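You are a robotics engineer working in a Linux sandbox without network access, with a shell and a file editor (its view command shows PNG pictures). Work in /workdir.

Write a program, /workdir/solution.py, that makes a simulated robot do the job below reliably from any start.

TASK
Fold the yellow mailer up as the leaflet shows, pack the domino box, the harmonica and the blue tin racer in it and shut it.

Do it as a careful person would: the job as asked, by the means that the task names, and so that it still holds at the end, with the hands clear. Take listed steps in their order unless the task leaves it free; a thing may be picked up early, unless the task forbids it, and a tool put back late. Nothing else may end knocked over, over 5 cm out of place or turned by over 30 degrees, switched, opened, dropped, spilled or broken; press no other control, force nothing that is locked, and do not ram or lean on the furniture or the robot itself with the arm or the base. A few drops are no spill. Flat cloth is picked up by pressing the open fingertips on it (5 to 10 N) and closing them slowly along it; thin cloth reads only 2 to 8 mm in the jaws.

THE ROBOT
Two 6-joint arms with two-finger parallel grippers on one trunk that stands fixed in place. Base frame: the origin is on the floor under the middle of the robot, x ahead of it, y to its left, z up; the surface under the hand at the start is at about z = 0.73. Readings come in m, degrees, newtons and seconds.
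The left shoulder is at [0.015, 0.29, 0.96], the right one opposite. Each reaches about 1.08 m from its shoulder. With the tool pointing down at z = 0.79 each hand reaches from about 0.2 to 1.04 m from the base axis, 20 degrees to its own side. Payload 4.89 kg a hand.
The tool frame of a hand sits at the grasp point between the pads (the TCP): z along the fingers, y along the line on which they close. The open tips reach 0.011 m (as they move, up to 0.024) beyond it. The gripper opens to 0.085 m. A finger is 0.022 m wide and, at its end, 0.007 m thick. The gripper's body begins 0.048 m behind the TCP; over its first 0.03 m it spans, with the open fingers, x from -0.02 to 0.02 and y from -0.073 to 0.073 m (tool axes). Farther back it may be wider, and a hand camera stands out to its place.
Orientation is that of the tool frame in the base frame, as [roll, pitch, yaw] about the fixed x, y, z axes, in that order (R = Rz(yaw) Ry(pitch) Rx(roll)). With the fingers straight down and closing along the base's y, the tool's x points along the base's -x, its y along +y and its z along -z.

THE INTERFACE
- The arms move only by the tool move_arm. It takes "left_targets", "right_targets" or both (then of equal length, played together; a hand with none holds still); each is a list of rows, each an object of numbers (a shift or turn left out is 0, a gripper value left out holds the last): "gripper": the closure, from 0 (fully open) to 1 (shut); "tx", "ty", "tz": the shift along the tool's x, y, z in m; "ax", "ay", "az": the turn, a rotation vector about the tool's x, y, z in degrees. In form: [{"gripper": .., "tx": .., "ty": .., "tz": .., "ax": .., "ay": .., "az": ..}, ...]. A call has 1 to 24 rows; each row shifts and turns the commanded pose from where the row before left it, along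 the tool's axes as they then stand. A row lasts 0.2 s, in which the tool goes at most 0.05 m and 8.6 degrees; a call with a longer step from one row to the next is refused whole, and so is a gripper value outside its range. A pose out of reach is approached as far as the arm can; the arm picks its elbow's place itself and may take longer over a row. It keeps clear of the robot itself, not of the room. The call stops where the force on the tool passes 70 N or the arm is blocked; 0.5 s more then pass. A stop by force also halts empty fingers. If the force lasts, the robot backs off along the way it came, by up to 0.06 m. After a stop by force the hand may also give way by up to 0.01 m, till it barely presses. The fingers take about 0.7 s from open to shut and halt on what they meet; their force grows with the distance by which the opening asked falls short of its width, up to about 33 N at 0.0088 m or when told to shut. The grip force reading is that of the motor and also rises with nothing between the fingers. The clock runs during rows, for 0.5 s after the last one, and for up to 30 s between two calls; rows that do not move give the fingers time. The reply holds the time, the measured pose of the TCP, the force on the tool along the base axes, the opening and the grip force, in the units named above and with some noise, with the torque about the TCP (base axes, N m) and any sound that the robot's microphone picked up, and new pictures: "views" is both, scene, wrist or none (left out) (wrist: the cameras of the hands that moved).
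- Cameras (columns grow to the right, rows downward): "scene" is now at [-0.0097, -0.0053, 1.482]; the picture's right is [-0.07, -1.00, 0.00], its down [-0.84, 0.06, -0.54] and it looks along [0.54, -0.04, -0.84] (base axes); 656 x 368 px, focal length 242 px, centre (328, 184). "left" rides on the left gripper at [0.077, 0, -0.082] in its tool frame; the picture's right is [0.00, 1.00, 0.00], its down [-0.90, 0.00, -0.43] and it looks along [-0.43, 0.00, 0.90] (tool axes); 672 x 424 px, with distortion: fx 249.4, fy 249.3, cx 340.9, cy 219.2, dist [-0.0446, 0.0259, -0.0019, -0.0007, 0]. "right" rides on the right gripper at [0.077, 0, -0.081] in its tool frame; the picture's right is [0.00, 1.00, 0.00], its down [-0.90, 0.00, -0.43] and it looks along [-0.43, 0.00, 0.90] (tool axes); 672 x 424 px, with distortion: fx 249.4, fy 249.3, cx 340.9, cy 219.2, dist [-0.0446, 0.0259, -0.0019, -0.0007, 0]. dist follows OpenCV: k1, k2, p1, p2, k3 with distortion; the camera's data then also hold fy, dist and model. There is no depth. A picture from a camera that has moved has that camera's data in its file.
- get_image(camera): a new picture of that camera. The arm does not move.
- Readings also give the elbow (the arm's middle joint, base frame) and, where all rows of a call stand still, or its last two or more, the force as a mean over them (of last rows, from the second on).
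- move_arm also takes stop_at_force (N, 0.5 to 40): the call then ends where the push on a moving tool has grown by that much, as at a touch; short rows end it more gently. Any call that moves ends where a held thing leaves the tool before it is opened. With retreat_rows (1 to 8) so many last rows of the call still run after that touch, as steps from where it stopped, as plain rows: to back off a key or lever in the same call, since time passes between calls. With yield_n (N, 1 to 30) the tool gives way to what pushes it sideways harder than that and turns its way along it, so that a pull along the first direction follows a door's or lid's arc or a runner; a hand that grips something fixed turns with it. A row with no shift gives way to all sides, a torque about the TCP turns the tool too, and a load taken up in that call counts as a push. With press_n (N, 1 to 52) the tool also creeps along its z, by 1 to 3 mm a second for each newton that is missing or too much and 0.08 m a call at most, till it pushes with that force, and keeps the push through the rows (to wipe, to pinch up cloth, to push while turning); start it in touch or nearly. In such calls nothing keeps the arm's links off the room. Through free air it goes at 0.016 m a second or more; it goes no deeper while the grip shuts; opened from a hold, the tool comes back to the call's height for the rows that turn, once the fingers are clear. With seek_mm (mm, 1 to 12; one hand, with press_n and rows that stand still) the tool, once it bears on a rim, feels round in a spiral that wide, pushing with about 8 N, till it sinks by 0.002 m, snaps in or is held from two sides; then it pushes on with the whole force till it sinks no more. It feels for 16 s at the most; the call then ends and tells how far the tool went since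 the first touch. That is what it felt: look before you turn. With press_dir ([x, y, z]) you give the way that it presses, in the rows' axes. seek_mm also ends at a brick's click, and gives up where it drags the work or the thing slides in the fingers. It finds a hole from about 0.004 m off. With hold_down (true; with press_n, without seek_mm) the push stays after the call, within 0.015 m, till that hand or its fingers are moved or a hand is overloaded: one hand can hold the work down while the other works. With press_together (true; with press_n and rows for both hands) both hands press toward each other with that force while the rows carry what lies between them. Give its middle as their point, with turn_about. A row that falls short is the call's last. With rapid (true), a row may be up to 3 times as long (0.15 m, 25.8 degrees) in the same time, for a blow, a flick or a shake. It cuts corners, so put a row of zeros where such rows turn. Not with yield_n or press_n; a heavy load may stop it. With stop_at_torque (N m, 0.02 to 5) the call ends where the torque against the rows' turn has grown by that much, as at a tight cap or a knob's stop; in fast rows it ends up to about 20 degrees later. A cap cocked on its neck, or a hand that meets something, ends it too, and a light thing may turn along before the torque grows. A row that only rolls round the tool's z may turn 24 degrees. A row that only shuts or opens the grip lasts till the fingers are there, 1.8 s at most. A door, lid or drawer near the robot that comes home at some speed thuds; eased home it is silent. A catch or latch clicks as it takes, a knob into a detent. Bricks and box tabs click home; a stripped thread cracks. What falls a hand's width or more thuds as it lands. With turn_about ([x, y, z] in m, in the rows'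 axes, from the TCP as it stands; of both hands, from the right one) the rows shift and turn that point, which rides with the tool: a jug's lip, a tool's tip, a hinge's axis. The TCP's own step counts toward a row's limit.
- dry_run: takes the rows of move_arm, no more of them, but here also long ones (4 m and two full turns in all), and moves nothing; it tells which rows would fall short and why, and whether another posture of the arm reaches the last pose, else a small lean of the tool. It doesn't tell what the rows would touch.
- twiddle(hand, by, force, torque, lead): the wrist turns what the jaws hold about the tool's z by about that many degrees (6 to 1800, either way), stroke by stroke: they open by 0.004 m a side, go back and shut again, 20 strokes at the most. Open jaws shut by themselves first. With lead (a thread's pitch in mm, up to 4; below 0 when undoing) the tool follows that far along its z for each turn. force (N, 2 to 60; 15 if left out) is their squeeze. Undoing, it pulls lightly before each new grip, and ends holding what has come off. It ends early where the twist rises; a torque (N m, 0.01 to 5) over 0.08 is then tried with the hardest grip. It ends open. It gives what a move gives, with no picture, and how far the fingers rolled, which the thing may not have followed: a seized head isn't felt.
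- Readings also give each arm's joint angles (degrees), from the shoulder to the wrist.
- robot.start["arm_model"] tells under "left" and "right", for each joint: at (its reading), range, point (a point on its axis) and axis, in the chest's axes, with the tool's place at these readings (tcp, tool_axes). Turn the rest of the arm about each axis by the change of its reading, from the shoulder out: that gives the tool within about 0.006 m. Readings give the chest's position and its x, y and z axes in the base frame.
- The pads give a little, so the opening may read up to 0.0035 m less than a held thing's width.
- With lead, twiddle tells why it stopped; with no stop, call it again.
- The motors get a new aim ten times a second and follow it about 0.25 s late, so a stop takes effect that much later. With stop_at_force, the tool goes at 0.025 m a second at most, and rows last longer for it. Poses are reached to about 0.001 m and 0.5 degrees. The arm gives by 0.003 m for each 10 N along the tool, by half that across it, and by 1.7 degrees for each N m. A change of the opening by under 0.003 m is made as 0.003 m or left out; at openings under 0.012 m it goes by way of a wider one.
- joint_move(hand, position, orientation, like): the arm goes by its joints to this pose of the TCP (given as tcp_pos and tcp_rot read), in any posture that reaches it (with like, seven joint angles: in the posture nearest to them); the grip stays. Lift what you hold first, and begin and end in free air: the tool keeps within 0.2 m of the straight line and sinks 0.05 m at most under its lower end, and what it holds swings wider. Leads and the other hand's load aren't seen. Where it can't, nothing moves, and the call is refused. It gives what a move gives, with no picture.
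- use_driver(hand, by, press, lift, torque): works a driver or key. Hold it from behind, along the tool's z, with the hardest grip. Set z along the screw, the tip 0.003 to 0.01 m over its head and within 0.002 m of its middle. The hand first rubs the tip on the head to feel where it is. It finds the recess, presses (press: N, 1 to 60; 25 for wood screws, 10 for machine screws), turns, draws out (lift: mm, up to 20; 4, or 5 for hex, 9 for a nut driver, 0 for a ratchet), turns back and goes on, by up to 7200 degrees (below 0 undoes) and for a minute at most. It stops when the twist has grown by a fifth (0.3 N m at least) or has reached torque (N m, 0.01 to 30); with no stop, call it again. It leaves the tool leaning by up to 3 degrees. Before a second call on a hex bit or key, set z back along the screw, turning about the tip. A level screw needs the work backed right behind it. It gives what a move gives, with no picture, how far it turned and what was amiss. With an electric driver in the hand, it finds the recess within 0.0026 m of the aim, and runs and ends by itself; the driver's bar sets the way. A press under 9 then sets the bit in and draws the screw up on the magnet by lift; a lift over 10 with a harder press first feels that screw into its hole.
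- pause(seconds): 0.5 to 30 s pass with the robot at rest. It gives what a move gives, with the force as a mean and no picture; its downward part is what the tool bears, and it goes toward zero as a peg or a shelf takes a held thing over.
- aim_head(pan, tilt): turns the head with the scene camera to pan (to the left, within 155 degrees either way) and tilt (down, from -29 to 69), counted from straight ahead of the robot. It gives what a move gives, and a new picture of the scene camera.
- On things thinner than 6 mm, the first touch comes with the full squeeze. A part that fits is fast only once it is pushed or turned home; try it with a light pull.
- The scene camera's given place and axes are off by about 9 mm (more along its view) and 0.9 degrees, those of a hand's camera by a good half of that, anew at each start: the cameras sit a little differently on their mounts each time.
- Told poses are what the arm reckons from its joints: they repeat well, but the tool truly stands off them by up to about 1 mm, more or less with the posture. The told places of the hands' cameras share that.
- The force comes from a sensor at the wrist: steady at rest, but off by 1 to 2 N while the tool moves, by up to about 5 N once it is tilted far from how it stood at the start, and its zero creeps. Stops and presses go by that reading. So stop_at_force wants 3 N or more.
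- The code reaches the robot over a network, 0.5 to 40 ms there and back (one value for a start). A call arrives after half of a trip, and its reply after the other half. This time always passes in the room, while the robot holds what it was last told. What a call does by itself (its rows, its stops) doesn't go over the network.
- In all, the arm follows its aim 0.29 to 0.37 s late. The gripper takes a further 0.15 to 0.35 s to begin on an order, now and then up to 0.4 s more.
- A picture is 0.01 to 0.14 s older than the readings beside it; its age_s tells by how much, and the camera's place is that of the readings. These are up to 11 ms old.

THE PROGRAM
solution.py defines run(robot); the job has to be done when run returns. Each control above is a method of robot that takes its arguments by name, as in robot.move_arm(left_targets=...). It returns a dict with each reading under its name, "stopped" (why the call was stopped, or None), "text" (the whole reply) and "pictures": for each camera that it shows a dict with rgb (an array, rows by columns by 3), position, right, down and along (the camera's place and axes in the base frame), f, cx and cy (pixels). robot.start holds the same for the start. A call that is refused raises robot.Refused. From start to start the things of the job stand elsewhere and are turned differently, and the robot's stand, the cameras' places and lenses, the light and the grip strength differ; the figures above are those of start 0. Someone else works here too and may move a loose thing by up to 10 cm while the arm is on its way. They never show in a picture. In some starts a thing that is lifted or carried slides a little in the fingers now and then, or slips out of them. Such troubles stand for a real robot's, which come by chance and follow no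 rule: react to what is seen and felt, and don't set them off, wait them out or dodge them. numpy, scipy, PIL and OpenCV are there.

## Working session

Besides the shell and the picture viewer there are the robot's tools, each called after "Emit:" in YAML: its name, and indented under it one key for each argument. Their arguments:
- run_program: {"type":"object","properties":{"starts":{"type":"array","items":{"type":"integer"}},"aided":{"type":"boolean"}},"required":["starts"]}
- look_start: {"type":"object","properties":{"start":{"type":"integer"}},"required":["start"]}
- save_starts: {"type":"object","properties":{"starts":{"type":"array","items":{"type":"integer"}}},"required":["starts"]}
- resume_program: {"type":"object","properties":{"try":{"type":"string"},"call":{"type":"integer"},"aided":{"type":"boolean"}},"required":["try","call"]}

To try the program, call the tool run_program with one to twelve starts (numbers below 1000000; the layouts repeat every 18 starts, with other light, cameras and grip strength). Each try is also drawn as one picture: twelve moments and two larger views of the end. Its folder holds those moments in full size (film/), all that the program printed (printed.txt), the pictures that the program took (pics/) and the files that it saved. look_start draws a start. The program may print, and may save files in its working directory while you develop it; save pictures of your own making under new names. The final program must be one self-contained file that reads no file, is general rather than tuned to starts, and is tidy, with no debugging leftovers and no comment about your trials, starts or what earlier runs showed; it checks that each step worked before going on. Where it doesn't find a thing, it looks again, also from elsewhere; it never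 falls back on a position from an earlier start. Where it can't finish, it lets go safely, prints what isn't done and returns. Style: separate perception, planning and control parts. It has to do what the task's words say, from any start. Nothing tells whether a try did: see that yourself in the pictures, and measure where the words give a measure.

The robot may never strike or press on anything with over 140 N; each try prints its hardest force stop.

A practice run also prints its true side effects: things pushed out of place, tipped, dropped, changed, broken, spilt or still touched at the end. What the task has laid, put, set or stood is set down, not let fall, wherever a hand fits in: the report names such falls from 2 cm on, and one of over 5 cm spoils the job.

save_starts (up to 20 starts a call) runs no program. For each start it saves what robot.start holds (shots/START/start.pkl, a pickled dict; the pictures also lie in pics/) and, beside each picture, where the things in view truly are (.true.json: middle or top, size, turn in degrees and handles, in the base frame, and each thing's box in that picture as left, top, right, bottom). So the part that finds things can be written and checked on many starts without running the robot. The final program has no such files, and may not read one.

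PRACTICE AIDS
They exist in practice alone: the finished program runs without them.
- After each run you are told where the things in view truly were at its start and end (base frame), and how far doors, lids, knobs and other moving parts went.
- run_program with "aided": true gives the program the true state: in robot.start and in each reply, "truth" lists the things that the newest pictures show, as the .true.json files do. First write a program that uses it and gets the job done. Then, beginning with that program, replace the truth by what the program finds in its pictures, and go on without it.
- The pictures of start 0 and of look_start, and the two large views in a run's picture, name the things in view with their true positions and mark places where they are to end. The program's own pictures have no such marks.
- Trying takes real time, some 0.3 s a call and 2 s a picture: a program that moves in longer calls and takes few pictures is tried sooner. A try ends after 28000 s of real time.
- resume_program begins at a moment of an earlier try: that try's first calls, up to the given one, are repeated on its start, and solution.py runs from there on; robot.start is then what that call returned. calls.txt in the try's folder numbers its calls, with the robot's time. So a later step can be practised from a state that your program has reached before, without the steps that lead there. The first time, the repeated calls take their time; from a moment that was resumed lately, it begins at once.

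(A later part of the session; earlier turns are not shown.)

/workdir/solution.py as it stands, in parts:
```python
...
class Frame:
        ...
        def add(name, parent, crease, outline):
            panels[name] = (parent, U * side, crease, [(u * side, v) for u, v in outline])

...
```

```bash
cd /workdir && sed -n 621,1210p solution.py
```

```text
def beside_ear(end):
    return vec(195, 120 * end, 55), behind_ear(end, 0)[1]


def before_ear(end):
    return vec(140, 120 * end, 13), behind_ear(end, 0)[1]


def over_wall(u, w, opening=62):
    """The jaws open along U, with the tip of the pad that is nearer to the box's middle at a point."""
    return vec(u + opening / 2, 0, w - shortening(opening)), UPRIGHT, opening


def along_inner(outer, inner):
    """A point near the edge of the inner wall, for the angles at which the outer and the inner wall stand."""
    return 103.2 + 72 * cosd(outer) + 50 * cosd(inner), 1 + 72 * sind(outer) + 50 * sind(inner)


def behind_inner(outer, inner):
    u, w = along_inner(outer, inner)
    return over_wall(u + 7.8 + 1.25 * sind(inner), w)


def behind_outer(angle, opening=85):
    """The open jaws, leaning outward, with one finger against the outer wall and the other over the inner one."""
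    R = lean(45, 0, -90)
    pad = vec(103.2 + 55 * cosd(angle) + 1.25 * sind(angle), 0, 1 + 55 * sind(angle))
    return pad + vec(-1, 0, 1) * sind(45) * opening / 2 + R[:, 2] * shortening(opening), R, opening


ON_WALL = vec(100, -25, 17), lean(28, 90, -90)


def lid_axes(angle):
    """The directions along the lid and out of its inner face, for its angle from lying back flat."""
    return vec(0, cosd(angle), sind(angle)), vec(0, -sind(angle), cosd(angle))


def on_wing(lid, angle):
    """The wing pinched at its outer edge."""
    along, inward = lid_axes(lid)
    out = U * cosd(angle) + inward * sind(angle)
    x, z = out * sind(28) - along * cosd(28), -out * cosd(28) - along * sind(28)
    return HINGE + U * 92 + along * 66 + out * 28, np.column_stack([x, np.cross(z, x), z])


def on_tuck(lid, angle):
    """The tuck flap pinched at its edge."""
    return HINGE + lid_axes(lid)[0] * LID + lid_axes(lid + angle)[0] * 31 + U * 20, lean(lid + angle - 90, -90, 0)


def on_lid(lid, back):
    """A point on the outside of the lid, some way back from the tuck flap's crease."""
    along, inward = lid_axes(lid)
    return HINGE + along * (LID - back) - inward * CARD / 2 + U * 20


def astride(rear, tilt, opening):
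    """The jaws open along V, with the tip of the rear pad at a point."""
    R = lean(tilt, -90, 0)
    return rear - vec(0, cosd(tilt), sind(tilt)) * opening / 2 + R[:, 2] * shortening(opening), R, opening


def behind_lid(angle):
    """The open jaws astride the tuck flap, with one finger just behind the lid."""
    return astride(on_lid(angle - 7, 8), -40, 85)


OVER_TUCK = vec(0, 16, 68)


def on_corner(lid, flap, down, opening=50):
    """One finger tip on the lid and the other on the tuck flap, some way down from its crease."""
    along, inward = lid_axes(lid + flap)
    front = HINGE + lid_axes(lid)[0] * LID + along * down - inward * CARD / 2 + U * 20
    gap = front - on_lid(lid, 0)
    ahead = gap @ lid_axes(lid)[0]
    rear = on_lid(lid, np.sqrt(opening ** 2 - gap @ gap + ahead ** 2) - ahead)
    _, across, up = rear - front
    return astride(rear, np.degrees(np.arctan2(up, across)), opening)


GATE = vec(225, -10, 115)
OVER_BOX = vec(0, 45, 150), UPRIGHT


def in_box(p, margin=0.0):
    return (abs(p[..., :2]) - margin < (100, 62)).all(-1)


def behind_box(p):
    return (abs(p[..., 0]) < 170) & (p[..., 1] > 62)


def off_wall(p, direction, width):
    """The hand over a thing that lies along a direction, leaning away from a wall of the box that is near its fingers."""
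    across, steps = vec(-sind(direction), cosd(direction), 0), np.arange(-100, 101.0)
    line = p + across * steps[:, None]
    gap = min(steps[in_box(line, 5) & ~in_box(line, -5.5)], key=abs, default=100)
    tilt = np.clip(np.degrees(np.arctan((width / 2 + 40 - abs(gap)) / 59)), 0, 25)
    return lean(tilt, bearing(-across * np.sign(gap)), direction)


def gripping(p, R, width):
    """The jaws round a thing that lies at a point."""
    return p + W * width / 2 * abs(R[2, 1]) - R[:, 2] * (6 - shortening(width)), R


def is_cramped(p, direction, width):
    """Whether a wall makes the hand lean so far that the upper finger would miss a thing."""
    return -off_wall(p, direction, width)[2, 2] < cosd(19)


def stowing(thing):
    p = vec(thing.slot, 3, MAT + CARD)
    return gripping(p, off_wall(p, -90, thing.grip), thing.grip)


def is_stowed(outline, lane):
    """Whether a thing's corners are in a lane and clear of where the wings and the tuck flap come down."""
    u, v, _ = outline.T
    return u.min() > lane[0] and u.max() < lane[1] and v.min() > -56.5 and v.max() < 65


# ---------------------------------------------------------------- planning: where the mailer has to lie

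SHOULDER, WRIST, UPPER_ARM, FOREARM = vec(60, 420, 960), 266, 425, 392
LEAST_SPARE = -12

# A stage lists the sides from which it may be worked, its phases, the mailer's outline, further spots that have to be
# free, and spots that have to lie on the mat. A phase is the holding hand's pose and the working hand's extreme poses.
Stage = namedtuple('Stage', 'sides phases outline spots bases')
BOX = [(u, v) for u in (-106, 0, 106) for v in (-64, 0, 64)]
CROSS = [(u, v) for u in (-240, 240) for v in (-58, 0, 58)] + [(u, v) for u in (-160, 160) for v in (-110, 110)]
FLAT = CROSS + [(u, v) for u in (-148, 148) for v in (180, 220)] + [(u, 302) for u in (-80, 0, 80)]
BEHIND = [(-100, 200), (100, 200)]
STAGES = {
    'front': Stage((1, -1), [(HOLD_BEHIND, *prying_from_above(FRONT_FLAP), behind_front(157))], FLAT, [], []),
    'swing': Stage((-1, 1), [(HOLD_LID, *prying_from_above(TUCK_FLAP)), (HOLD_SIDE, swinging_lid(131), CLEAR_OF_LID)],
                   FLAT, [(-20, 334), (20, 334)], [(0, 325), (-160, -15)]),
    'back': Stage((-1, 1), [(HOLD_UNDER_LID, UNDER_LID, behind_back(160), BESIDE_LID)],
                  CROSS, [(0, 290), (150, 280), (280, 260)], []),
    **{('ears', side): Stage((side,), [(HOLD_FLOOR, *map(beside_ear, (-1, 1)), *map(before_ear, (-1, 1)), behind_ear(-1, 155))],
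                             CROSS, BEHIND + [(255, -110), (255, 0), (255, 125)], [])
       for side in (1, -1)},
    **{('wall', side): Stage((side,), [(HOLD_FLOOR, *prying_from_above(SIDE_FLAP), shifted(ON_WALL, -W * 20))],
                             CROSS, BEHIND + [(270, 0)], [])
       for side in (-1, 1)},
    'pack': Stage((1,), [(ASIDE, OVER_BOX, *[backed(stowing(thing), lift) for thing in THINGS for lift in (0, 110)])],
                  BOX, BEHIND, []),
    **{('wing', side): Stage((side,), [(HOLD_RIM, backed(on_wing(45, 28), 65), on_wing(50, 55), on_wing(55, 90), on_wing(65, 150))],
                             BOX, BEHIND, [])
       for side in (1, -1)},
    'lid': Stage((-1, 1), [(HOLD_RIM, backed(on_tuck(50, 28), 60), on_tuck(40, 104), shifted(behind_lid(47), OVER_TUCK)[:2],
                            on_corner(158, 110, 34)[:2])], BOX, BEHIND, [])}


def off_line(offset, direction, length):
    """How far a point, given by its offset from a link's start, is from that link."""
    along = np.clip((offset * direction).sum(-1, keepdims=True), 0, length)
    return np.linalg.norm(offset - along * direction, axis=-1)


class Posture:
    """How the left (-1) or right (1) arm takes poses of the base frame.

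    Its spare is about how many mm the hand is from stretching the arm, folding it up, or meeting a stop or the trunk.
    """

    def __init__(self, arm, points, tools):
        mirror = vec(1, -arm, 1)
        x, z = tools[..., 0] * mirror, tools[..., 2] * mirror
        wrist = points * mirror - WRIST * z - SHOULDER
        away = np.hypot(wrist[..., 0], wrist[..., 1])
        heading = np.arctan2(wrist[..., 1], wrist[..., 0]) + np.arcsin(np.minimum(133 / away, 1))
        axis = np.stack([np.sin(heading), -np.cos(heading), 0 * heading], -1)
        bend = np.linalg.norm(np.cross(axis, z), axis=-1)
        link = np.cross(axis, z) / bend[..., None]
        line = wrist - 133 * axis - 100 * link
        span = np.linalg.norm(line, axis=-1)
        rise = (np.arcsin(line[..., 2] / span)
                + np.arccos(np.clip((UPPER_ARM ** 2 - FOREARM ** 2 + span ** 2) / (2 * UPPER_ARM * span), -1, 1)))
        upper = np.cross(W, axis) * np.cos(rise)[..., None] + W * np.sin(rise)[..., None]
        fold = off_line(126 * axis + 100 * link - 20 * z, (UPPER_ARM * upper - line) / FOREARM, FOREARM)
        roll = np.degrees(np.arccos(np.clip((x * link).sum(-1), -1, 1)))
        self.wrist, self.shoulder, self.upper = (SHOULDER + wrist) * mirror, (SHOULDER + 138 * axis) * mirror, upper * mirror
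        self.spare = np.min([span - 178, 806 - span, away - 170, 300 * (bend - 0.3), 2 * (roll - 8), 5 * (fold - 135),
                             points[..., 0] - 202, self.wrist[..., 0] - 165], 0)

    def room(self, other):
        """The mm to spare between this arm's wrist and the other one's upper arm."""
        return off_line(self.wrist - other.shoulder, other.upper, UPPER_ARM) - 165


class Places:
    """The frames to which the mailer might be slid, turning it by up to a swing, nearest first."""

    def __init__(self, frame, room, swing=0):
        shifts = np.arange(-240, 241, 12.0)
        moves = np.stack(np.meshgrid(shifts, shifts, np.arange(-swing, swing + 1, 5.0)), -1).reshape(-1, 3)
        self.frame, self.room = frame, room
        self.moves = moves[np.argsort(self.cost(moves), kind='stable')]

    @staticmethod
    def cost(moves):
        return np.linalg.norm(moves * (1, 1, 2.5), axis=-1)

    def frames(self, moves):
        return (self.frame.to_base(moves * (1, 1, 0)),
                Rotation.from_rotvec(W * (self.frame.yaw + moves[:, 2:]), degrees=True).as_matrix())

    def least(self, distances, moves, points):
        origins, axes = self.frames(moves)
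        return np.min([self.room.at(distances, origins + axes @ vec(u, v, 0)) for u, v in points], 0)

    def postures(self, moves, arm, side, poses):
        (origins, axes), mirror = self.frames(moves), vec(side, 1, 1)
        return [Posture(arm, origins + axes @ (p * mirror), axes @ (R * mirror[:, None])) for p, R in poses]

    def spare(self, moves, stage, side):
        """The mm that moves leave to spare for working a stage from a side."""
        spots, bases = ([(u * side, v) for u, v in points] for points in (stage.spots, stage.bases))
        spares = [self.least(self.room.space, moves, stage.outline + spots) - 8,
                  2 * self.least(self.room.support, moves, BOX + bases) - 8]
        for hold, *work in stage.phases:
            workers = self.postures(moves, side, side, [*work, PARK])
            holders = self.postures(moves, -side, side, [hold, backed(hold, 110), OTHER_PARK])
            spares += [posture.spare for posture in workers + holders]
            spares += [np.minimum(one.room(other), other.room(one)) for one in workers for other in holders]
        return np.min(spares, 0)

    def spare_in_tow(self, moves, arm, grip):
        """The mm that an arm has to spare in making moves with a grip on the mailer."""
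        other = Posture(-arm, *retired(-arm))
        return np.min([np.minimum(posture.spare, posture.room(other)) for part in (0, 1)
                       for posture in self.postures(moves * part, arm, arm, [grip, shifted(grip, W * 100)])], 0)

    def spare_either_way(self, moves, stage):
        return np.max([self.spare(moves, stage, side) for side in stage.sides], 0)

    def side_for(self, stage, margin):
        """The side from which a stage can be worked as the mailer lies, or None."""
        return next((side for side in stage.sides if self.spare(self.moves[:1], stage, side)[0] > margin), None)

    def open_moves(self, outline, grip):
        """The moves that an arm can make, that run into nothing and that leave the box on the mat."""
        clear = min(self.least(self.room.space, self.moves[:1], outline)[0], 6) - 1
        moves = self.moves[self.least(self.room.support, self.moves, BOX) > 4]
        for part in (0.25, 0.5, 0.75):
            moves = moves[self.least(self.room.space, moves * part, outline) > clear]
        return moves[np.max([self.spare_in_tow(moves, arm, grip) for arm in HANDS], 0) > 0]

    def best(self, stages, grip, least):
        """The shortest move that suits the first stage and as many of those after it as can be, and the arm to make it."""
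        moves = self.open_moves(stages[0].outline, grip)
        spares = self.spare_either_way(moves, stages[0])
        margin = min(least + 10, spares.max(initial=LEAST_SPARE) - 4)
        if margin < max(self.spare_either_way(self.moves[:1], stages[0])[0], LEAST_SPARE):
            return None, None
        moves = moves[spares > margin]
        for stage in stages[1:]:
            better = moves[self.spare_either_way(moves, stage) > margin]
            if not len(better) or self.cost(better[0]) > self.cost(moves[0]) + 40:
                break
            moves = better
        return moves[0], max(HANDS, key=lambda arm: self.spare_in_tow(moves[:1], arm, grip)[0])


# ---------------------------------------------------------------- control: the hands

STIFFNESS = 2.9


class Rig:
    """The robot, its last readings, the poses last asked of its hands, and the mailer's frame."""

    def __init__(self, robot):
        self.robot, self.reply, self.frame, self.clicks = robot, robot.start, Frame(450, 0, -90), 0
        self.aims = {name: self.measured(name) for name in HANDS.values()}
        self.tares = {name: np.zeros(3) for name in HANDS.values()}

    def pair(self, side):
        """The hand on a side, and the other one, both moved as if that side were the right."""
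        return Hand(self, side, side), Hand(self, -side, side)

    def measured(self, name):
        R = Rotation.from_euler('xyz', self.reply[name + '_tcp_rot'], degrees=True).as_matrix()
        return 1000 * np.array(self.reply[name + '_tcp_pos']) + R[:, 2] * TIP, R

    def force(self, name):
        return np.array(self.reply[name + '_contact_force']) - self.tares[name]

    def cut(self, name, stops, step, angle):
        """Cuts the way through stops, each (point, orientation, opening or None), into short steps."""
        (p, R), steps = self.aims[name], []
        for new_p, new_R, opening in stops:
            twist = turn_between(R, new_R)
            count = max(1, int(np.ceil(max(np.linalg.norm(new_p - p) / step, np.linalg.norm(twist) / angle) - 1e-6)))
            steps += [(p + (new_p - p) * k / count, R @ turn(twist, k / count), opening) for k in range(1, count + 1)]
            p, R = new_p, new_R
        return steps

    def play(self, name, steps, **options):
        """Plays steps in one call. Tells why it was stopped, if it was."""
        (p, R), rows = self.aims[name], []
        for new_p, new_R, opening in steps:
            shift = R.T @ (new_p - new_R[:, 2] * TIP - p + R[:, 2] * TIP) / 1000
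            rows.append(dict(zip(('tx', 'ty', 'tz', 'ax', 'ay', 'az'), map(float, (*shift, *turn_between(R, new_R))))))
            if opening is not None:
                rows[-1]['gripper'] = float(np.clip(1 - opening / 85, 0, 1))
            p, R = new_p, new_R
        try:
            self.reply = self.robot.move_arm(**{name + '_targets': rows}, **options)
        except self.robot.Refused as refusal:
            raise Failed(f'a move was refused: {refusal}')
        self.aims[name] = p, R
        self.clicks += self.reply['text'].count('click')
        if self.reply['stopped']:
            self.aims = {hand: self.measured(hand) for hand in self.aims}
        return self.reply['stopped']

    def follow(self, name, stops, step=44.0, angle=8.5, carrying=False, **options):
        """Moves a hand through stops of the base frame. Tells whether a touch that was asked for ended the move.

        A stop takes the pressure off the other hand too, so that is put back.
        """
        steps, other = self.cut(name, stops, step, angle), next(hand for hand in self.aims if hand != name)
        resting = self.aims[other]
        while steps:
            stopped = self.play(name, steps[:24], **options)
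            if stopped:
                lost = 'left the tool' in stopped
                if lost and carrying:
                    raise Slipped('the thing slipped from the fingers')
                if not lost and 'stop_at_force' not in options:
                    raise Stopped(stopped)
                if np.linalg.norm(self.aims[other][0] - resting[0]) > 3:
                    self.follow(other, [(*resting, None)], step=5)
                if not lost:
                    return True
                row = re.search(r'row (\d+)', stopped)
                steps = self.cut(name, steps[int(row.group(1)) - 1 if row else 0:], step, angle)
                continue
            steps = steps[24:]
            if self.lags(name):
                self.play(name, [(*self.aims[name], None)] * 2)
            if self.lags(name):
                self.aims[name] = self.measured(name)
                raise OutOfReach(f'the {name} hand fell short')
        return False

    def lags(self, name):
        (p, R), (aim, aim_R), load = self.measured(name), self.aims[name], np.linalg.norm(self.force(name))
        return np.linalg.norm(p - aim) > 9 + load / 1.5 or np.linalg.norm(turn_between(R, aim_R)) > 4 + load / 8

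    def wait(self, seconds):
        self.reply = self.robot.pause(seconds=seconds)


class Hand:
    """The left (-1) or right (1) hand, moved in the mailer's frame (side 1) or in its mirror image (side -1)."""

    def __init__(self, rig, arm, side):
        self.rig, self.arm, self.name = rig, arm, HANDS[arm]
        self.mirror, self.flip = vec(side, 1, 1), vec(1, side, 1)

    def to_base(self, p, R, opening=None):
        frame = self.rig.frame
        return frame.to_base(p * self.mirror), frame.axes @ (self.mirror[:, None] * R * self.flip), opening

    def from_base(self, p, R):
        frame = self.rig.frame
        return frame.from_base(p) * self.mirror, self.mirror[:, None] * (frame.axes.T @ R) * self.flip

    def pose(self):
        return self.from_base(*self.rig.measured(self.name))

    def aim(self):
        return self.from_base(*self.rig.aims[self.name])

    def force(self):
        return self.rig.force(self.name) @ self.rig.frame.axes * self.mirror

    def opening(self):
        return 1000 * self.rig.reply[self.name + '_gripper_width']

    def shoulder(self):
        return self.from_base(SHOULDER * (1, -self.arm, 1), UPRIGHT)[0]

    def spare(self, *poses):
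        return min(Posture(self.arm, *self.to_base(*pose)[:2]).spare for pose in poses)

    def go(self, *stops, **options):
        return self.rig.follow(self.name, [self.to_base(*stop) for stop in stops], **options)

    def grip(self, opening):
        self.go((*self.aim(), opening), self.aim(), self.aim())

    def swing(self, p, R, opening=None):
        """Stops on a straight line to a pose, along which the wrist rolls the way that keeps it from its stop."""
        def split(point, axes):
            axis = np.cross(-W, axes[:, 2])
            tilt = axis / max(np.linalg.norm(axis), 1e-9) * np.degrees(np.arccos(np.clip(-axes[2, 2], -1, 1)))
            home = back + wrap(bearing(self.shoulder() - point + WRIST * axes[:, 2]) - back)
            return np.r_[point, tilt, home + wrap(bearing(turn(tilt, -1) @ axes[:, 0]) - home)]

        back = bearing(self.shoulder() - p)
        a, b = split(*self.aim()), split(np.asarray(p, float), R)
        count = int(max(np.linalg.norm(b[:3] - a[:3]) / 43, np.linalg.norm(b[3:] - a[3:]) / 8.2)) + 1
        return [(x[:3], turn(x[3:6], 1) @ lean(0, 0, x[6]), opening) for x in np.linspace(a, b, count + 1)[1:]]

    def fly(self, p, R, opening=None, then=()):
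        self.arrive(*self.swing(p, R, opening), *then)

    def wait_at(self, p, R):
        if np.linalg.norm(self.aim()[0] - p) > 10:
            self.fly(p, R, 0)

    def arrive(self, *stops, **options):
        """Moves through free air, and at the end takes the readings as the hand's aim and as its zero of force."""
        self.go(*stops, stops[-1], stops[-1], stops[-1], **options)
        self.rig.aims[self.name] = self.rig.measured(self.name)
        self.rig.tares[self.name] = np.array(self.rig.reply[self.name + '_contact_force'])

    def feel(self, *stops, force=12, **options):
        """Moves through what should be free air, and stops at a touch."""
        if self.go(*stops, step=5, stop_at_force=force, **options):
            raise Failed(f'the {self.name} hand met something on its way')

    def wait(self, seconds):
        self.rig.wait(seconds)


# ---------------------------------------------------------------- control: the moves

def hold(hand, pose, push=(0, 0), force=40):
    """Presses the shut tip on the card, with a push along the table."""
    (p, R), wanted = pose, vec(-push[0], -push[1], force)
    hand.fly(*backed(pose, 110), 0)
    hand.feel((p + W * 6, R))
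    aim = p - wanted / STIFFNESS
    hand.go((p, R), (aim, R), step=4)
    for _ in range(3):
        missing = wanted - hand.force()
        if np.linalg.norm(missing) < 4:
            break
        aim = aim - np.clip(missing / 3.3, -6, 6)
        hand.go((aim, R), step=4)
    if hand.force()[2] < force / 2 or abs(hand.pose()[0][2] - p[2]) > 7:
        raise Failed('the holding hand did not find the card where it should be')


def unhold(hand):
    pose = hand.pose()[0] + W * 6, hand.aim()[1]
    hand.go(shifted(pose, -W * 6), pose, backed(pose, 110))


def withdraw(hand):
    """Lets go of whatever the hand has or presses, and takes it up out of the way."""
    hand.go(hand.pose(), step=5)
    if hand.opening() > 1:
        hand.grip(min(hand.opening() + 16, 85))
    p, R = backed(hand.aim(), 45)
    if hand.aim()[0][2] < 170:
        hand.go((p, R), (vec(p[0], p[1], max(p[2], 160)), R), step=20)


def retire(hand):
    hand.fly(*hand.from_base(*retired(hand.arm)), 0)


def bear(hand, aim, R, force):
    """Goes to an aim that lies under what the hand touches, and on till it bears down with the force or there is a click."""
    clicks = hand.rig.clicks
    for _ in range(4):
        hand.go((aim, R), step=2.5)
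        missing = force - hand.force()[2]
        if missing < 3 or hand.rig.clicks > clicks:
            break
        aim = aim - W * min(missing / 3, 6)


def insist(hand, p, R):
    """Leans on, against the arm's give, till the tip really is at a point."""
    for _ in range(3):
        error = p - hand.pose()[0]
        if np.linalg.norm(error) < 1 or np.linalg.norm(hand.force()) > 30:
            break
        hand.go((hand.aim()[0] + error, R), step=3)


def check_pinch(hand):
    if not 1.2 < hand.opening() < 7:
        raise Failed('there is no card between the fingers')


def pinch(hand):
    hand.grip(0)
    check_pinch(hand)


def pry(hand, flap):
    """Presses the side of the tip on a flat flap's edge and takes the edge up by friction."""
    above, near = prying_from_above(flap)
    hand.fly(*above, 0, then=[near])
    hand.go(shifted(near, -W * 8), step=2, stop_at_force=4)
    flap = flap._replace(crease=flap.crease + W * np.clip(hand.pose()[0][2] - near[0][2] + 4.2, -0.9, 1.2))
    beside = prying(flap, depth=-6)
    for force in flap.force + vec(0, 3, 5, 7):
        depth = (force - 5) / STIFFNESS
        hand.go(beside, prying(flap, depth=-2), prying(flap, depth=depth), step=3)
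        for _ in range(5):
            missing = force - hand.force() @ flap.out
            if abs(missing) < 2:
                break
            depth += np.clip(missing / 3.2, -3, 4)
            hand.go(prying(flap, depth=depth), step=3)
        hand.go(*[prying(flap, angle, depth) for angle in (3, 6, 9, 12, 16, 20, 25)])
        if hand.force() @ flap.out > 6:
            break
        hand.go(shifted(beside, W * 30), near)
    else:
        raise Failed('a flap would not lift')
    hand.go(*[prying(flap, angle, depth) for angle in np.linspace(30, flap.top, 8)])
    pose = hand.pose()[0], flap.tool
    hand.go(pose, shifted(pose, flap.out * 2 + W * 12))


def scoop(hand, crease, out, length, R):
    """Stands a flap that slopes up on end between the open fingers, and pinches it."""
    def around(angle, opening):
        return (crease + out * (length * cosd(angle) + CARD / 2 - opening / 2)
                + W * (length * sind(angle) - 26 - shortening(opening)), R, opening)

    p = crease + out * (length - 24)
    hand.fly(p + W * (length + 22), R, 60, then=[(p + W * 10, R)])
    hand.go(*[around(angle, 60) for angle in (42, 54, 65, 75)], step=20)
    hand.go(around(80, 45), around(85, 30), around(88, 15), (crease + W * (length - 25), R, 0), step=10)
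    pinch(hand)


def push_front(hand, angle):
    """Folds the front wall, which slopes up, over to an angle, so that it springs back to upright."""
    hand.fly(vec(30, -150, 75), UPRIGHT, 0, then=[(vec(30, -150, 20), UPRIGHT)])
    hand.go((vec(30, -125, 22), UPRIGHT), (vec(30, -100, 37), UPRIGHT), step=25)
    hand.go(*map(behind_front, np.linspace(70, angle + 2.5, 9)), step=14)
    insist(hand, *behind_front(angle))
    hand.wait(8)
    hand.go(*map(behind_front, (140, 122, 105, 87, 70)), (vec(30, -110, 50), UPRIGHT), (vec(60, -110, 130), UPRIGHT), step=25)


def swing_lid(hand):
    """Swings the lid and the back wall up by the pinched tuck flap, and lets go."""
    hand.go(*map(swinging_lid, (8, 16, 26, 38, 52, 66, 80, 95, 110, 122, 131)), step=27)
    hand.wait(5)
    hand.go(*map(swinging_lid, (120, 105, 90, 76)), step=30)
    hand.grip(60)
    hand.go(shifted(swinging_lid(76), W * 60), (*CLEAR_OF_LID, 0))


def push_back(hand, angle):
    """Folds the back wall over to an angle from under the lid, so that it springs back to upright."""
    hand.fly(*BESIDE_LID, 0, then=[UNDER_LID])
    try:
        hand.go(shifted(UNDER_LID, vec(-25, -40, 0)), behind_back(75), step=14)
        hand.go(*map(behind_back, np.linspace(90, angle + 1, 8)), step=7)
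        insist(hand, *behind_back(angle))
        hand.wait(8)
        hand.go(*map(behind_back, (140, 122, 105, 87, 75)), step=25)
    finally:
        hand.go(UNDER_LID, BESIDE_LID, shifted(BESIDE_LID, vec(10, -90, 90)), step=30)


def push_ear(hand, end):
    """Folds an ear over so far that it springs back to square."""
    R = behind_ear(end, 0)[1]
    hand.fly(*beside_ear(end), 0, then=[before_ear(end)])
    hand.go(behind_ear(end, -25, 50), behind_ear(end, -12, 46), *[behind_ear(end, a) for a in range(0, 156, 11)], step=14)
    hand.wait(6)
    hand.go(*[behind_ear(end, a) for a in (135, 115, 95, 75)], (vec(150, 10 * end, 25), R), (vec(200, 0, 70), R))


def raise_side(hand):
    """Stands the outer wall up by the pinched inner one, and lets go."""
    def carried(angle):
        return vec(103.2 + 72 * cosd(angle), 0, 31 + 72 * sind(angle)), UPRIGHT

    hand.go(*map(carried, np.linspace(15, 76, 6)), step=16)
```

```bash
cd /workdir && sed -n 1211,1810p solution.py
```

```text
    bear(hand, *carried(88), 0)
    top = hand.aim()
    hand.go((*shifted(top, U * 20), 62), shifted(top, U * 25), shifted(top, U * 25), shifted(top, vec(50, 0, 50)))


def roll_side(hand):
    """Rolls the inner wall, which stands up, over till it is level."""
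    hand.fly(*over_wall(212, 145), then=[over_wall(212, 80)])
    hand.go(behind_inner(45, 67), behind_inner(60, 84), behind_inner(74, 103), step=14)
    hand.go(behind_inner(82, 122), behind_inner(84, 140), behind_inner(84, 160), over_wall(66, 74, 58), step=9)


def gather_side(hand, outer):
    """Takes a wall that has sprung half open between the fingers again."""
    start = shifted(behind_outer(outer), U * 20)
    hand.fly(*shifted(start, vec(20, 0, 70)), then=[start])
    hand.go(*map(behind_outer, np.linspace(outer, 88, 5)), *[behind_outer(88, opening) for opening in (70, 55, 55)], step=8)
    hand.go(over_wall(63, 63, 45), step=4, angle=4)


def turn_side_down(hand):
    """Stands the outer wall upright, so that the inner one clears the ears, and turns that down between the fingers."""
    hand.go(over_wall(66, 65, 48), *[over_wall(66, 61, 39)] * 4, step=4)
    hand.go(over_wall(68, 50, 36), over_wall(75, 39, 30), over_wall(84, 32, 21), step=3)


def lock_side(hand):
    """Squeezes the rolled wall and presses on it with the palm till its tabs click into the floor's slots."""
    (p, R), clicks = ON_WALL, hand.rig.clicks
    hand.go((p - U * 2, R, 17), step=5, angle=5)
    for opening in (5, 0, 5):
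        hand.go((p, R), step=3)
        hand.grip(opening)
        p = vec(hand.pose()[0][0], *p[1:])
        bear(hand, p + vec(0, -3.5, -20), R, 56)
        hand.go((hand.pose()[0], R), step=4)
        hand.grip(15)
        if hand.rig.clicks > clicks:
            bear(hand, p + vec(0, -3.5, -20), R, 50)
            break
    pose = hand.pose()[0] + W * 4, R
    hand.go(pose, step=4)
    hand.grip(50)
    hand.go(shifted(pose, W * 100))


def fold_wing(hand, lid, start, angle):
    """Pinches a wing and folds it over to an angle, so that it springs back to square."""
    def at(wing):
        return on_wing(np.interp(wing, (start, 150), (lid, max(lid, 65))), wing)

    hand.fly(*backed(at(start), 65), 85)
    hand.go(at(start), step=20)
    pinch(hand)
    hand.go(*map(at, np.linspace(start, angle, 19)[1:]))
    hand.wait(8)
    hand.go(*map(at, np.linspace(angle, 90, 10)[1:]))
    hand.grip(50)
    hand.go(backed(at(90), 70))


def fold_tuck(hand, lid, start):
    """Pinches the tuck flap and breaks its crease in."""
    def at(flap):
        return on_tuck(np.interp(flap, (start, 104), (lid, 40)), flap)

    hand.fly(*backed(at(start), 60), 80)
    hand.go(at(start), step=20)
    pinch(hand)
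    hand.go(*map(at, np.linspace(start, 104, 12)[1:]))
    hand.wait(3)
    check_pinch(hand)
    hand.go(*map(at, np.linspace(104, 60, 7)[1:]))
    hand.grip(50)
    hand.go(backed(at(60), 65))


def shut_lid(hand, lid):
    """Brings the lid over with one finger and bends the tuck flap in with the other."""
    hand.fly(*shifted(behind_lid(lid), OVER_TUCK), then=[behind_lid(lid)])
    hand.go(*[astride(on_lid(a, np.interp(a, (60, 110), (8, 27))), -40, 85) for a in np.linspace(lid, 118, 12)], step=16)
    hand.go(*[astride(on_lid(118, 27), -40, opening) for opening in (75, 62, 50, 50, 50)])
    hand.go(*[on_corner(*state) for state in ((122, 62, 30), (128, 72, 31), (134, 84, 32), (140, 96, 33),
                                              (146, 110, 34), (152, 111, 34), (158, 110, 34))], step=4, angle=3)
    hand.go(*[astride(on_lid(158, 48), 20, opening) for opening in (60, 72, 85, 85)])


def press_lid(hand):
    for angle in (164, 170, 176, 182):
        hand.go(astride(on_lid(angle, 42), np.interp(angle, (158, 182), (20, 10)), 85), step=4, angle=4)
        if hand.force()[2] > 14:
            break
    hand.wait(5)
    pose = hand.aim()
    hand.go(shifted(pose, W * 20), step=7)
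    hand.go(shifted(pose, W * 110))


def tow(hand, flat, du, dv, dyaw):
    """Slides the mailer: flat, under the pressing finger tips, which cannot turn it, and else by its pinched front wall."""
    p, R = TOW_FLAT if flat else TOW_WALL
    hand.fly(p + W * 90, R, 85 if flat else 40, then=[(p + W * 8, R)])
    if flat:
        bear(hand, p - W * 4, R, 17)
    else:
        hand.go((p, R))
        pinch(hand)
    p = hand.aim()[0]
    hand.go(*[(turn(W, dyaw * k) @ p + vec(du, dv, 0) * k, turn(W, dyaw * k) @ R) for k in np.linspace(0, 1, 9)[1:]],
            step=10, angle=4)
    if not flat:
        hand.grip(40)
    hand.go(shifted(hand.aim(), W * 100))


def travel(hand, p, R, opening=None, **options):
    """Goes from over the box to over the table, or back, round the lid; the last of the way is straight."""
    start = hand.aim()[0]
    outside = [q for q in (start, p) if abs(q[0]) > 190 or q[1] > 90]
    if len(outside) == 1:
        gate = vec(GATE[0] * np.sign(outside[0][0]), GATE[1], max(GATE[2], min(start[2], p[2])))
        hand.go(*hand.swing(gate, R, opening), **options)
    hand.go(*hand.swing(p, R, opening), **options)


def nudge(hand, p, R):
    """Presses the shut tip on a thing that lies at a point and drags it a little, the way that the hand leans."""
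    away = unit(R[:, 2] * (-1, -1, 0))
    top = p + W * 22 - away * 7, R
    hand.arrive((*backed(top, 70), 0))
    if hand.go(backed(top, -10), step=5, stop_at_force=4):
        bear(hand, hand.aim()[0] - W * 3, R, 10)
        hand.go(shifted(hand.aim(), away * 17), step=4)
    hand.go(shifted(hand.aim(), W * 10), backed(hand.aim(), 85), step=20)


def pick(hand, thing, pose, opening, lift):
    """Lowers the open jaws round a thing, grips it and lifts it. Tells how far short of the pose it was gripped."""
    hand.arrive((*backed(pose, 70), opening))
    if hand.go(pose, step=5, stop_at_force=6):
        if np.linalg.norm(hand.pose()[0] - pose[0]) > 28:
            raise Failed('a finger came down on something')
        hand.go(backed(hand.pose(), 2.5 + 0.6 * shortening(opening)))
    short = np.linalg.norm(hand.aim()[0] - pose[0])
    hand.grip(0)
    if not thing.grip - 12 < hand.opening() < thing.width + 5:
        raise Failed('the fingers did not shut on it')
    hand.go(backed(pose, short + 20), backed(pose, short + lift), step=20, carrying=True)
    return short


def lower(hand, pose):
    """Lowers what the hand holds till it touches. Tells how far short of a pose that was."""
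    hand.go(backed(pose, -10), step=5, stop_at_force=4, carrying=True)
    if hand.opening() < 12:
        raise Slipped('the thing is no longer between the fingers')
    return (pose[0] - hand.pose()[0]) @ pose[1][:, 2]


def stow(hand, pose):
    """Sets what the hand holds down in the box. Where it lands on a rim, it tries a little further on or back."""
    for shift in (0, 7, -7, 14, -14, 22, -22):
        target = shifted(pose, V * shift)
        hand.arrive(backed(target, 90), step=20, carrying=True)
        short = lower(hand, target)
        if short < 48:
            break
        hand.go(backed(target, 90), step=20, carrying=True)
    else:
        raise Failed('it does not go into the box')
    if short > 6:
        hand.go(target, step=3, stop_at_force=10, carrying=True)
    let_go(hand)


def let_go(hand):
    hand.grip(min(hand.opening() + 8, 85))
    hand.go(backed(hand.aim(), 25), backed(hand.aim(), 110), step=20)


# ---------------------------------------------------------------- the job

def sweep(crease, likeliest, low, high):
    return [{crease: angle} for angle in (likeliest, *range(low, high + 1, 12))]


def wall_states(side, *triples):
    return [dict(zip((('outer', side), ('top', side), ('inner', side)), triple)) for triple in triples]


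LOOSE_WALLS = (40, 1, 30), (0, 0, 0), (0, 0, 34), (20, 0, 32), (45, 5, 48), (48, 12, 72), (52, 37, 78), (52, 52, 74), (70, 60, 80)


Step = namedtuple('Step', 'text act check attempts', defaults=[6])


class Job:
    """Each step acts, and is followed by a check that tells from new pictures whether it is done."""

    def __init__(self, robot):
        self.rig, self.eyes, self.room = Rig(robot), Eyes(robot), None
        self.angles, self.sightings, self.first_places = {}, {}, []
        self.amiss, self.carried, self.dropped, self.tries = THINGS, set(), set(), Counter()
        self.margin = self.attempt = 0

    def steps(self):
        def sided(text, act, check, sides):
            return [Step(text.format(HANDS[side]), partial(act, side), partial(check, side)) for side in sides]

        return [Step('finding the blank', self.survey, lambda: self.room is not None),
                Step('the front wall', self.front, self.front_is_up),
                Step('lifting the lid', self.swing, self.lid_is_lifted),
                Step('the back wall', self.back, self.back_is_up),
                *sided('the {} ears', self.ears, self.ears_are_in, (1, -1)),
                *sided('the {} side wall', self.wall, self.wall_is_locked, (-1, 1)),
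                Step('packing', self.pack, self.is_packed, 16),
                *sided('the {} wing', self.wing, self.wing_is_in, (1, -1)),
                Step('the tuck flap', self.tuck, self.tuck_is_in),
                Step('shutting the lid', self.shut, self.is_shut)]

    def run(self):
        steps = self.steps()
        for number, step in enumerate(steps):
            if not self.carry_out(step):
                print('Not done:', ', '.join(step.text for step in steps[number:]))
                print('Not packed:', ', '.join(thing.name for thing in self.amiss) or 'nothing')
                return
        print('The mailer is folded, packed and shut.')
        for thing in self.dropped:
            print(f'The {thing.name} fell into it and could not be set down anew.')

    def carry_out(self, step):
        self.margin = 0
        for self.attempt in range(step.attempts):
            self.guarded(step.text, step.act)
            if self.guarded(step.text, step.check):
                return True
        return False

    def guarded(self, text, action):
        """Runs an action. If it fails, both hands let go and back off."""
        try:
            return action()
        except Failed as failure:
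            print(f'{text}: {failure}')
            self.margin += failure.margin
            for hand in sorted(self.rig.pair(1), key=Hand.opening, reverse=True):
                with suppress(Failed):
                    withdraw(hand)

    # ------------------------------------------------------------ looking and getting ready

    def hands(self):
        """Both hands, each in the frame of its own side; the one that reaches farther across comes first."""
        return sorted((self.rig.pair(arm)[0] for arm in HANDS), key=lambda hand: hand.aim()[0][0])

    def park(self):
        for hand in self.hands():
            hand.wait_at(*PARK)

    def overview(self):
        """A picture of the table with both arms out of the way, and with the head turned anew for each attempt."""
        for hand in self.hands():
            retire(hand)
        pan, tilt = ((0, 55), (15, 52), (-15, 52))[self.attempt % 3]
        self.rig.robot.aim_head(pan=pan, tilt=tilt)
        return self.eyes.look('scene')[0]

    def survey(self):
        """Finds the blank and what stands round it, and how the cameras sit."""
        for mount in self.eyes.mounts.values():
            mount[:] = 0
        views = [self.overview()]
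        frame = find_blank(views[0])
        if frame is None:
            raise Failed('it is not to be seen')
        self.rig.frame = frame
        self.park()
        views += self.eyes.look('left', 'right')
        self.rig.frame = fit(views, search(views[1:], frame, Shape({}), 44, 6), {}, cameras=MOUNT_ERRORS)[0]
        for arm in HANDS:
            self.rig.pair(arm)[0].fly(vec(150, 110, 190), lean(0, 0, 35))
        views += self.eyes.look('left', 'right')
        self.rig.frame = fit(views, self.rig.frame, {}, cameras=MOUNT_ERRORS)[0]
        self.park()
        first, last = (recognise(scene, self.rig.frame, {}, [{}], ())[0] for scene in (views[:1], self.eyes.look('scene')))
        if first.gap(last) > 6 or misfit(views, self.rig.frame, {})[0] > ASTRAY:
            raise Failed('the pictures of it do not agree')
        self.room = Room(views[0], self.rig.frame)
        matches = find_on_table(views[0], MAT_MIDDLE, 560, lambda places: self.room.at(self.room.support, places) > 0)
        self.sightings = {thing: match.place for thing, match in matches.items() if match.quality > 1.2}
        self.first_places = list(self.sightings.values())

    def inspect(self, states=({},), creases=()):
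        """Looks at the mailer with both hands off it."""
        self.park()
        self.rig.frame, self.angles = recognise(self.eyes.look(), self.rig.frame, self.angles, states, creases)

    def glance(self, camera):
        """Looks at the mailer from the head and from an idle hand. Tells how far it has moved."""
        old = self.rig.frame
        self.rig.frame, _ = recognise(self.eyes.look('scene', camera), old, self.angles, [{}], ())
        return old.gap(self.rig.frame)

    def settle(self, name):
        """Slides the mailer, if need be, to where a stage can be worked. Returns the working and the holding hand."""
        stages = list(STAGES.values())[list(STAGES).index(name):]
        for _ in range(4):
            flat = self.angle('front') < 60
            places = Places(self.rig.frame, self.room, 0 if flat else 50)
            side = places.side_for(stages[0], self.margin)
            move, arm = (None, None) if side else places.best(stages, TOW_FLAT if flat else TOW_WALL, self.margin)
            if move is None:
                break
            worker, other = self.rig.pair(arm)
            self.park()
            retire(other)
            self.guarded('sliding the mailer', partial(self.slide, worker, flat, move))
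            self.inspect()
        places = Places(self.rig.frame, self.room)
        side = side or places.side_for(stages[0], 0) or places.side_for(stages[0], LEAST_SPARE)
        if not side:
            raise Failed('there is no place within reach to work on the mailer')
        return self.rig.pair(side)

    def slide(self, hand, flat, move):
        tow(hand, flat, *move * (hand.arm, 1, hand.arm))
        self.rig.frame = self.rig.frame.moved(*move)

    def hold_down(self, holder, pose, push=(0, 0), force=40):
        """Holds the mailer, and makes sure that it still lies where it was seen."""
        hold(holder, pose, push, force)
        if self.glance(HANDS[-holder.arm]) > 10:
            raise Failed('the mailer has been moved')

    def angle(self, crease):
        return self.angles.get(crease, 0)

    def lid_angle(self):
        return self.angle('back') + self.angle('lid')

    # ------------------------------------------------------------ folding the box

    def front(self):
        worker, holder = self.settle('front')
        self.hold_down(holder, HOLD_BEHIND, (0, -12), 45)
        if self.angle('front') < 28:
            pry(worker, FRONT_FLAP)
        push_front(worker, 154.5 + 3 * (self.angle('front') > 70))
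        self.angles.update({('ear', side, -1): -35 for side in HANDS})
        unhold(holder)

    def front_is_up(self):
        self.inspect(sweep('front', 90, 0, 120), ['front'])
        return self.angle('front') > 80

    def swing(self):
        worker, holder = self.settle('swing')
        self.hold_down(holder, HOLD_LID, (0, 12), 45)
        if self.angle('flap') < 28:
            pry(worker, TUCK_FLAP)
        scoop(worker, TUCK_FLAP.crease, V, 58, swinging_lid(0)[1])
        unhold(holder)
        hold(holder, HOLD_SIDE, force=45)
        swing_lid(worker)
        unhold(holder)

    def lid_is_lifted(self):
        states = [{'back': back, 'lid': 0, 'flap': flap} for back in (71, 0, 12, 24, 36, 48, 60) for flap in (5, 42)]
        self.inspect(states, ['back', 'lid', 'flap'])
        return self.angle('back') > 55

    def back(self):
        worker, holder = self.settle('back')
        self.hold_down(holder, HOLD_UNDER_LID, (0, 6), 45)
        push_back(worker, 159 + 2 * (self.angle('lid') < -25))
        self.angles.update({('ear', side, 1): -40 for side in HANDS})
        unhold(holder)

    def back_is_up(self):
        self.inspect([{'back': back, 'lid': lid} for back in (88, 71) for lid in (-42, -20, 0)], ['back', 'lid', 'flap'])
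        return self.angle('back') > 79

    def ears(self, side):
        worker, holder = self.settle(('ears', side))
        self.hold_down(holder, HOLD_FLOOR)
        for end in (-1, 1):
            if self.angle(('ear', side, end)) < 80:
                push_ear(worker, end)
        unhold(holder)

    def ears_are_in(self, side):
        self.inspect([{('ear', side, -1): front, ('ear', side, 1): back} for front in (90, 25, -35) for back in (90, 25, -40)],
                     ['front', 'back'])
        return min(self.angle(('ear', side, end)) for end in (-1, 1)) > 80

    def wall(self, side):
        worker, holder = self.settle(('wall', side))
        self.hold_down(holder, HOLD_FLOOR, (7, 0))
        outer, top, inner = (self.angle((part, side)) for part in ('outer', 'top', 'inner'))
        if outer < 30:
            if inner < 25:
                pry(worker, SIDE_FLAP)
            scoop(worker, vec(175.3, 0, 0), U, 64, UPRIGHT)
            raise_side(worker)
        if outer + top + inner < 120:
            roll_side(worker)
        else:
            gather_side(worker, outer)
        turn_side_down(worker)
        lock_side(worker)
        unhold(holder)

    def wall_is_locked(self, side):
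        locked, *loose = wall_states(side, (90, 90, 90), *LOOSE_WALLS)
        self.inspect([locked, *loose], ['front', 'back', ('outer', side), ('top', side)])
        if self.angle(('outer', side)) < 82:
            return False
        self.angles.update(locked)
        return True

    # ------------------------------------------------------------ packing

    def hand_for(self, thing, place):
        """The hand on a thing's side of the mailer, and the most upright pose in which it reaches round the thing."""
        p, along = self.rig.frame.from_base(place.origin), place.yaw - self.rig.frame.yaw
        hand = Hand(self.rig, 1 if p[0] > -150 else -1, 1)
        home = -90 if in_box(p, 40) else bearing(hand.shoulder() - p)
        R = off_wall(p, home + wrap(along - home, 180), thing.grip)
        for tilt in (0, -6, 6, -12, 12, -18, 18, -24, 24):
            pose = gripping(p, turn([-sind(home), cosd(home), 0], tilt) @ R, thing.grip)
            if in_box(p) or hand.spare(pose, shifted(pose, W * 170)) > -8:
                return hand, pose
        raise Failed('it lies out of reach')

    def by_box(self, place, margin=0.0):
        return in_box(self.rig.frame.from_base(place.origin), margin)

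    def may_lie_at(self, places):
        """Tells the places on the mat beside the box that were bare at first, or near where the things stood."""
        p = self.rig.frame.from_base(places)
        near = [np.linalg.norm(places - first.origin, axis=-1) < 190 for first in self.first_places]
        return (((self.room.at(self.room.space, places) > 25) | np.any(near or [True], 0))
                & (self.room.at(self.room.support, places) > 0) & ~in_box(p) & ~behind_box(p))

    def note(self, matches, things=THINGS):
        self.sightings.update({thing: matches[thing].place for thing in things if matches[thing].quality > 1})
        return matches

    def look_in_box(self):
        hand, other = self.rig.pair(1)
        other.wait_at(*ASIDE)
        travel(hand, *OVER_BOX, 60)
        hand.wait(0.5)
        views = self.eyes.look(hand.name, 'scene')
        self.rig.frame, _ = recognise(views, self.rig.frame, self.angles, [{}], ())
        return self.note(find_in_box(views[0], self.rig.frame), self.carried)

    def look_on_table(self, thing, guess, height):
        hand, pose = self.hand_for(thing, guess)
        self.rig.pair(hand.arm)[1].wait_at(*ASIDE)
        travel(hand, *backed(pose, height), min(thing.width + 26, 85))
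        hand.wait(0.5)
        return self.note(find_on_table(self.eyes.look(hand.name)[0], guess.origin, 25 + 0.8 * height, self.may_lie_at))[thing]

    def search(self, thing):
        """Matches of a thing where it was last, in the box, where the things stood at first, and where the head sees things."""
        def near(*guesses):
            return (self.look_on_table(thing, guess, 170) for guess in guesses if guess and not self.by_box(guess))

        yield from near(self.sightings.get(thing))
        yield self.look_in_box()[thing]
        yield from near(*self.first_places)
        hints = find_on_table(self.overview(), MAT_MIDDLE, 560, self.may_lie_at).values()
        yield from near(*[hint.place for hint in hints if hint.quality > 0.9])

    def find(self, thing):
        """The first sure match of a thing. Where there is none, and at each third try, it is the best of all."""
        matches = []
        for match in self.search(thing):
            matches.append(match)
            if match.quality > 1 and self.tries[thing] % 3:
                break
        best = max(matches, key=quality)
        if best.quality < 0.75:
            raise Failed(f'the {thing.name} is not to be seen')
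        return best

    def pinpoint(self, thing):
        """A thing's frame, on the table once a close look bears it out."""
        match = self.find(thing)
        for _ in range(4):
            self.sightings[thing] = guess = match.place
            if self.by_box(guess):
                return guess
            close = self.look_on_table(thing, guess, 75)
            match = close if close.quality > 0.8 * min(match.quality, 1) else self.find(thing)
            if (abs(guess.from_base(match.place.origin)) < (16, 9, 9)).all():
                return match.place
        raise Failed(f'the pictures of the {thing.name} do not agree')

    def next_thing(self):
        """Things go in their order, after those that lie badly in the box. One that failed twice waits for the others."""
        def urgency(thing):
            inside = thing in self.sightings and self.by_box(self.sightings[thing])
            return self.tries[thing] // 2, not inside, thing not in self.dropped

        return min(self.amiss, key=urgency)

    def pack(self):
        thing = self.next_thing()
        self.tries[thing] += 1
        self.settle('pack')
        place = self.pinpoint(thing)
        lift = 95 if self.by_box(place, 100) else 55
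        opening = thing.width + (12 if self.by_box(place) else 26) if self.tries[thing] % 2 else thing.grip + 12
        hand, pose = self.hand_for(thing, place)
        travel(hand, *backed(pose, max(lift, 70)))
        p = self.rig.frame.from_base(place.origin)
        if is_cramped(p, place.yaw - self.rig.frame.yaw, thing.grip):
            return nudge(hand, p, pose[1])
        try:
            self.carry(hand, thing, pose, pick(hand, thing, pose, opening, lift))
            self.carried.add(thing)
            self.dropped.discard(thing)
        except Slipped:
            self.carried.add(thing)
            self.dropped.add(thing)
            self.tries[thing] -= 1
            raise
        finally:
            x, y, _ = self.rig.measured(hand.name)[0]
            self.sightings[thing] = Frame(x, y, place.yaw, TABLE + BOARD)

    def carry(self, hand, thing, origin, short):
        """Takes a thing that a hand holds into the box, or else back to where it came from."""
        origin, target = hand.to_base(*backed(origin, short))[:2], backed(stowing(thing), short)
        try:
            travel(hand, *backed(target, 90), carrying=True)
            self.glance(HANDS[-hand.arm])
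            stow(hand, target)
        except Failed as failure:
            if not isinstance(failure, Slipped):
                travel(hand, *backed(hand.from_base(*origin), 90), carrying=True)
                lower(hand, hand.from_base(*origin))
                let_go(hand)
            raise

    def is_packed(self):
        """Things have to keep to their lanes till all are in. One that was dropped is set down anew, even if it fell well."""
        outlines = {thing: self.rig.frame.from_base(corners(thing, match.place))
                    for thing, match in self.look_in_box().items() if match.quality > 1 and thing in self.carried}
        self.amiss = [thing for thing in THINGS if thing not in outlines or (thing in self.dropped and self.tries[thing] < 6)
                      or not is_stowed(outlines[thing], thing.lane if len(outlines) < len(THINGS) else (-88, 88))]
        return not self.amiss

    # ------------------------------------------------------------ shutting

    def wing(self, side):
        self.inspect(creases=['lid'])
        worker, holder = self.settle(('wing', side))
        self.hold_down(holder, HOLD_RIM, (4, 0), 28)
        fold_wing(worker, self.lid_angle(), max(self.angle(('wing', side)), 28), 149 + 4 * (self.angle(('wing', side)) > 60))
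        unhold(holder)

    def wing_is_in(self, side):
        self.inspect(sweep(('wing', side), 87, 0, 108), [('wing', side), 'lid'])
        return self.angle(('wing', side)) > 76

    def tuck(self):
        worker, holder = self.settle('lid')
        self.hold_down(holder, HOLD_RIM, (4, 0), 28)
        fold_tuck(worker, self.lid_angle(), max(self.angle('flap'), 28))
        self.angles['flap'] = 57
        unhold(holder)

    def tuck_is_in(self):
        self.inspect([{'lid': lid} for lid in (-44, -34)], ['flap', 'lid'])
        return self.angle('flap') > 44

    def shut(self):
        worker, holder = self.settle('lid')
        self.hold_down(holder, HOLD_RIM, (4, 0), 28)
        if self.lid_angle() < 150:
            shut_lid(worker, self.lid_angle())
        else:
            worker.fly(*astride(on_lid(158, 48) + W * 50, 20, 85))
        press_lid(worker)
        unhold(holder)

    def is_shut(self):
        shut = {'lid': 90, 'flap': 90, ('wing', -1): 90, ('wing', 1): 90}
        self.inspect([shut, *[{**shut, 'lid': lid} for lid in (83, 76, 69)], *[{'lid': lid, 'flap': 60} for lid in range(-48, 85, 6)]])
        return self.angle('lid') == 90


def run(robot):
    Job(robot).run()
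```

```bash
cd /workdir && python - <<'E'
import ast,re
src=open('solution.py').read()
t=ast.parse(src)
names=set()
for n in ast.walk(t):
    if isinstance(n,(ast.FunctionDef,ast.ClassDef)): names.add(n.name)
for n in t.body:
    if isinstance(n,ast.Assign):
        for x in ast.walk(n.targets[0]):
            if isinstance(x,ast.Name): names.add(x.id)
    if isinstance(n,(ast.Import,ast.ImportFrom)):
        for a in n.names: names.add(a.asname or a.name)
print([n for n in names if len(re.findall(r'\b'+n+r'\b',src))<2])
print(max(map(len,src.splitlines())))
E
cp solution.py tmp/final_v2.py; python -c "import solution"
```

```text
[]
135
```

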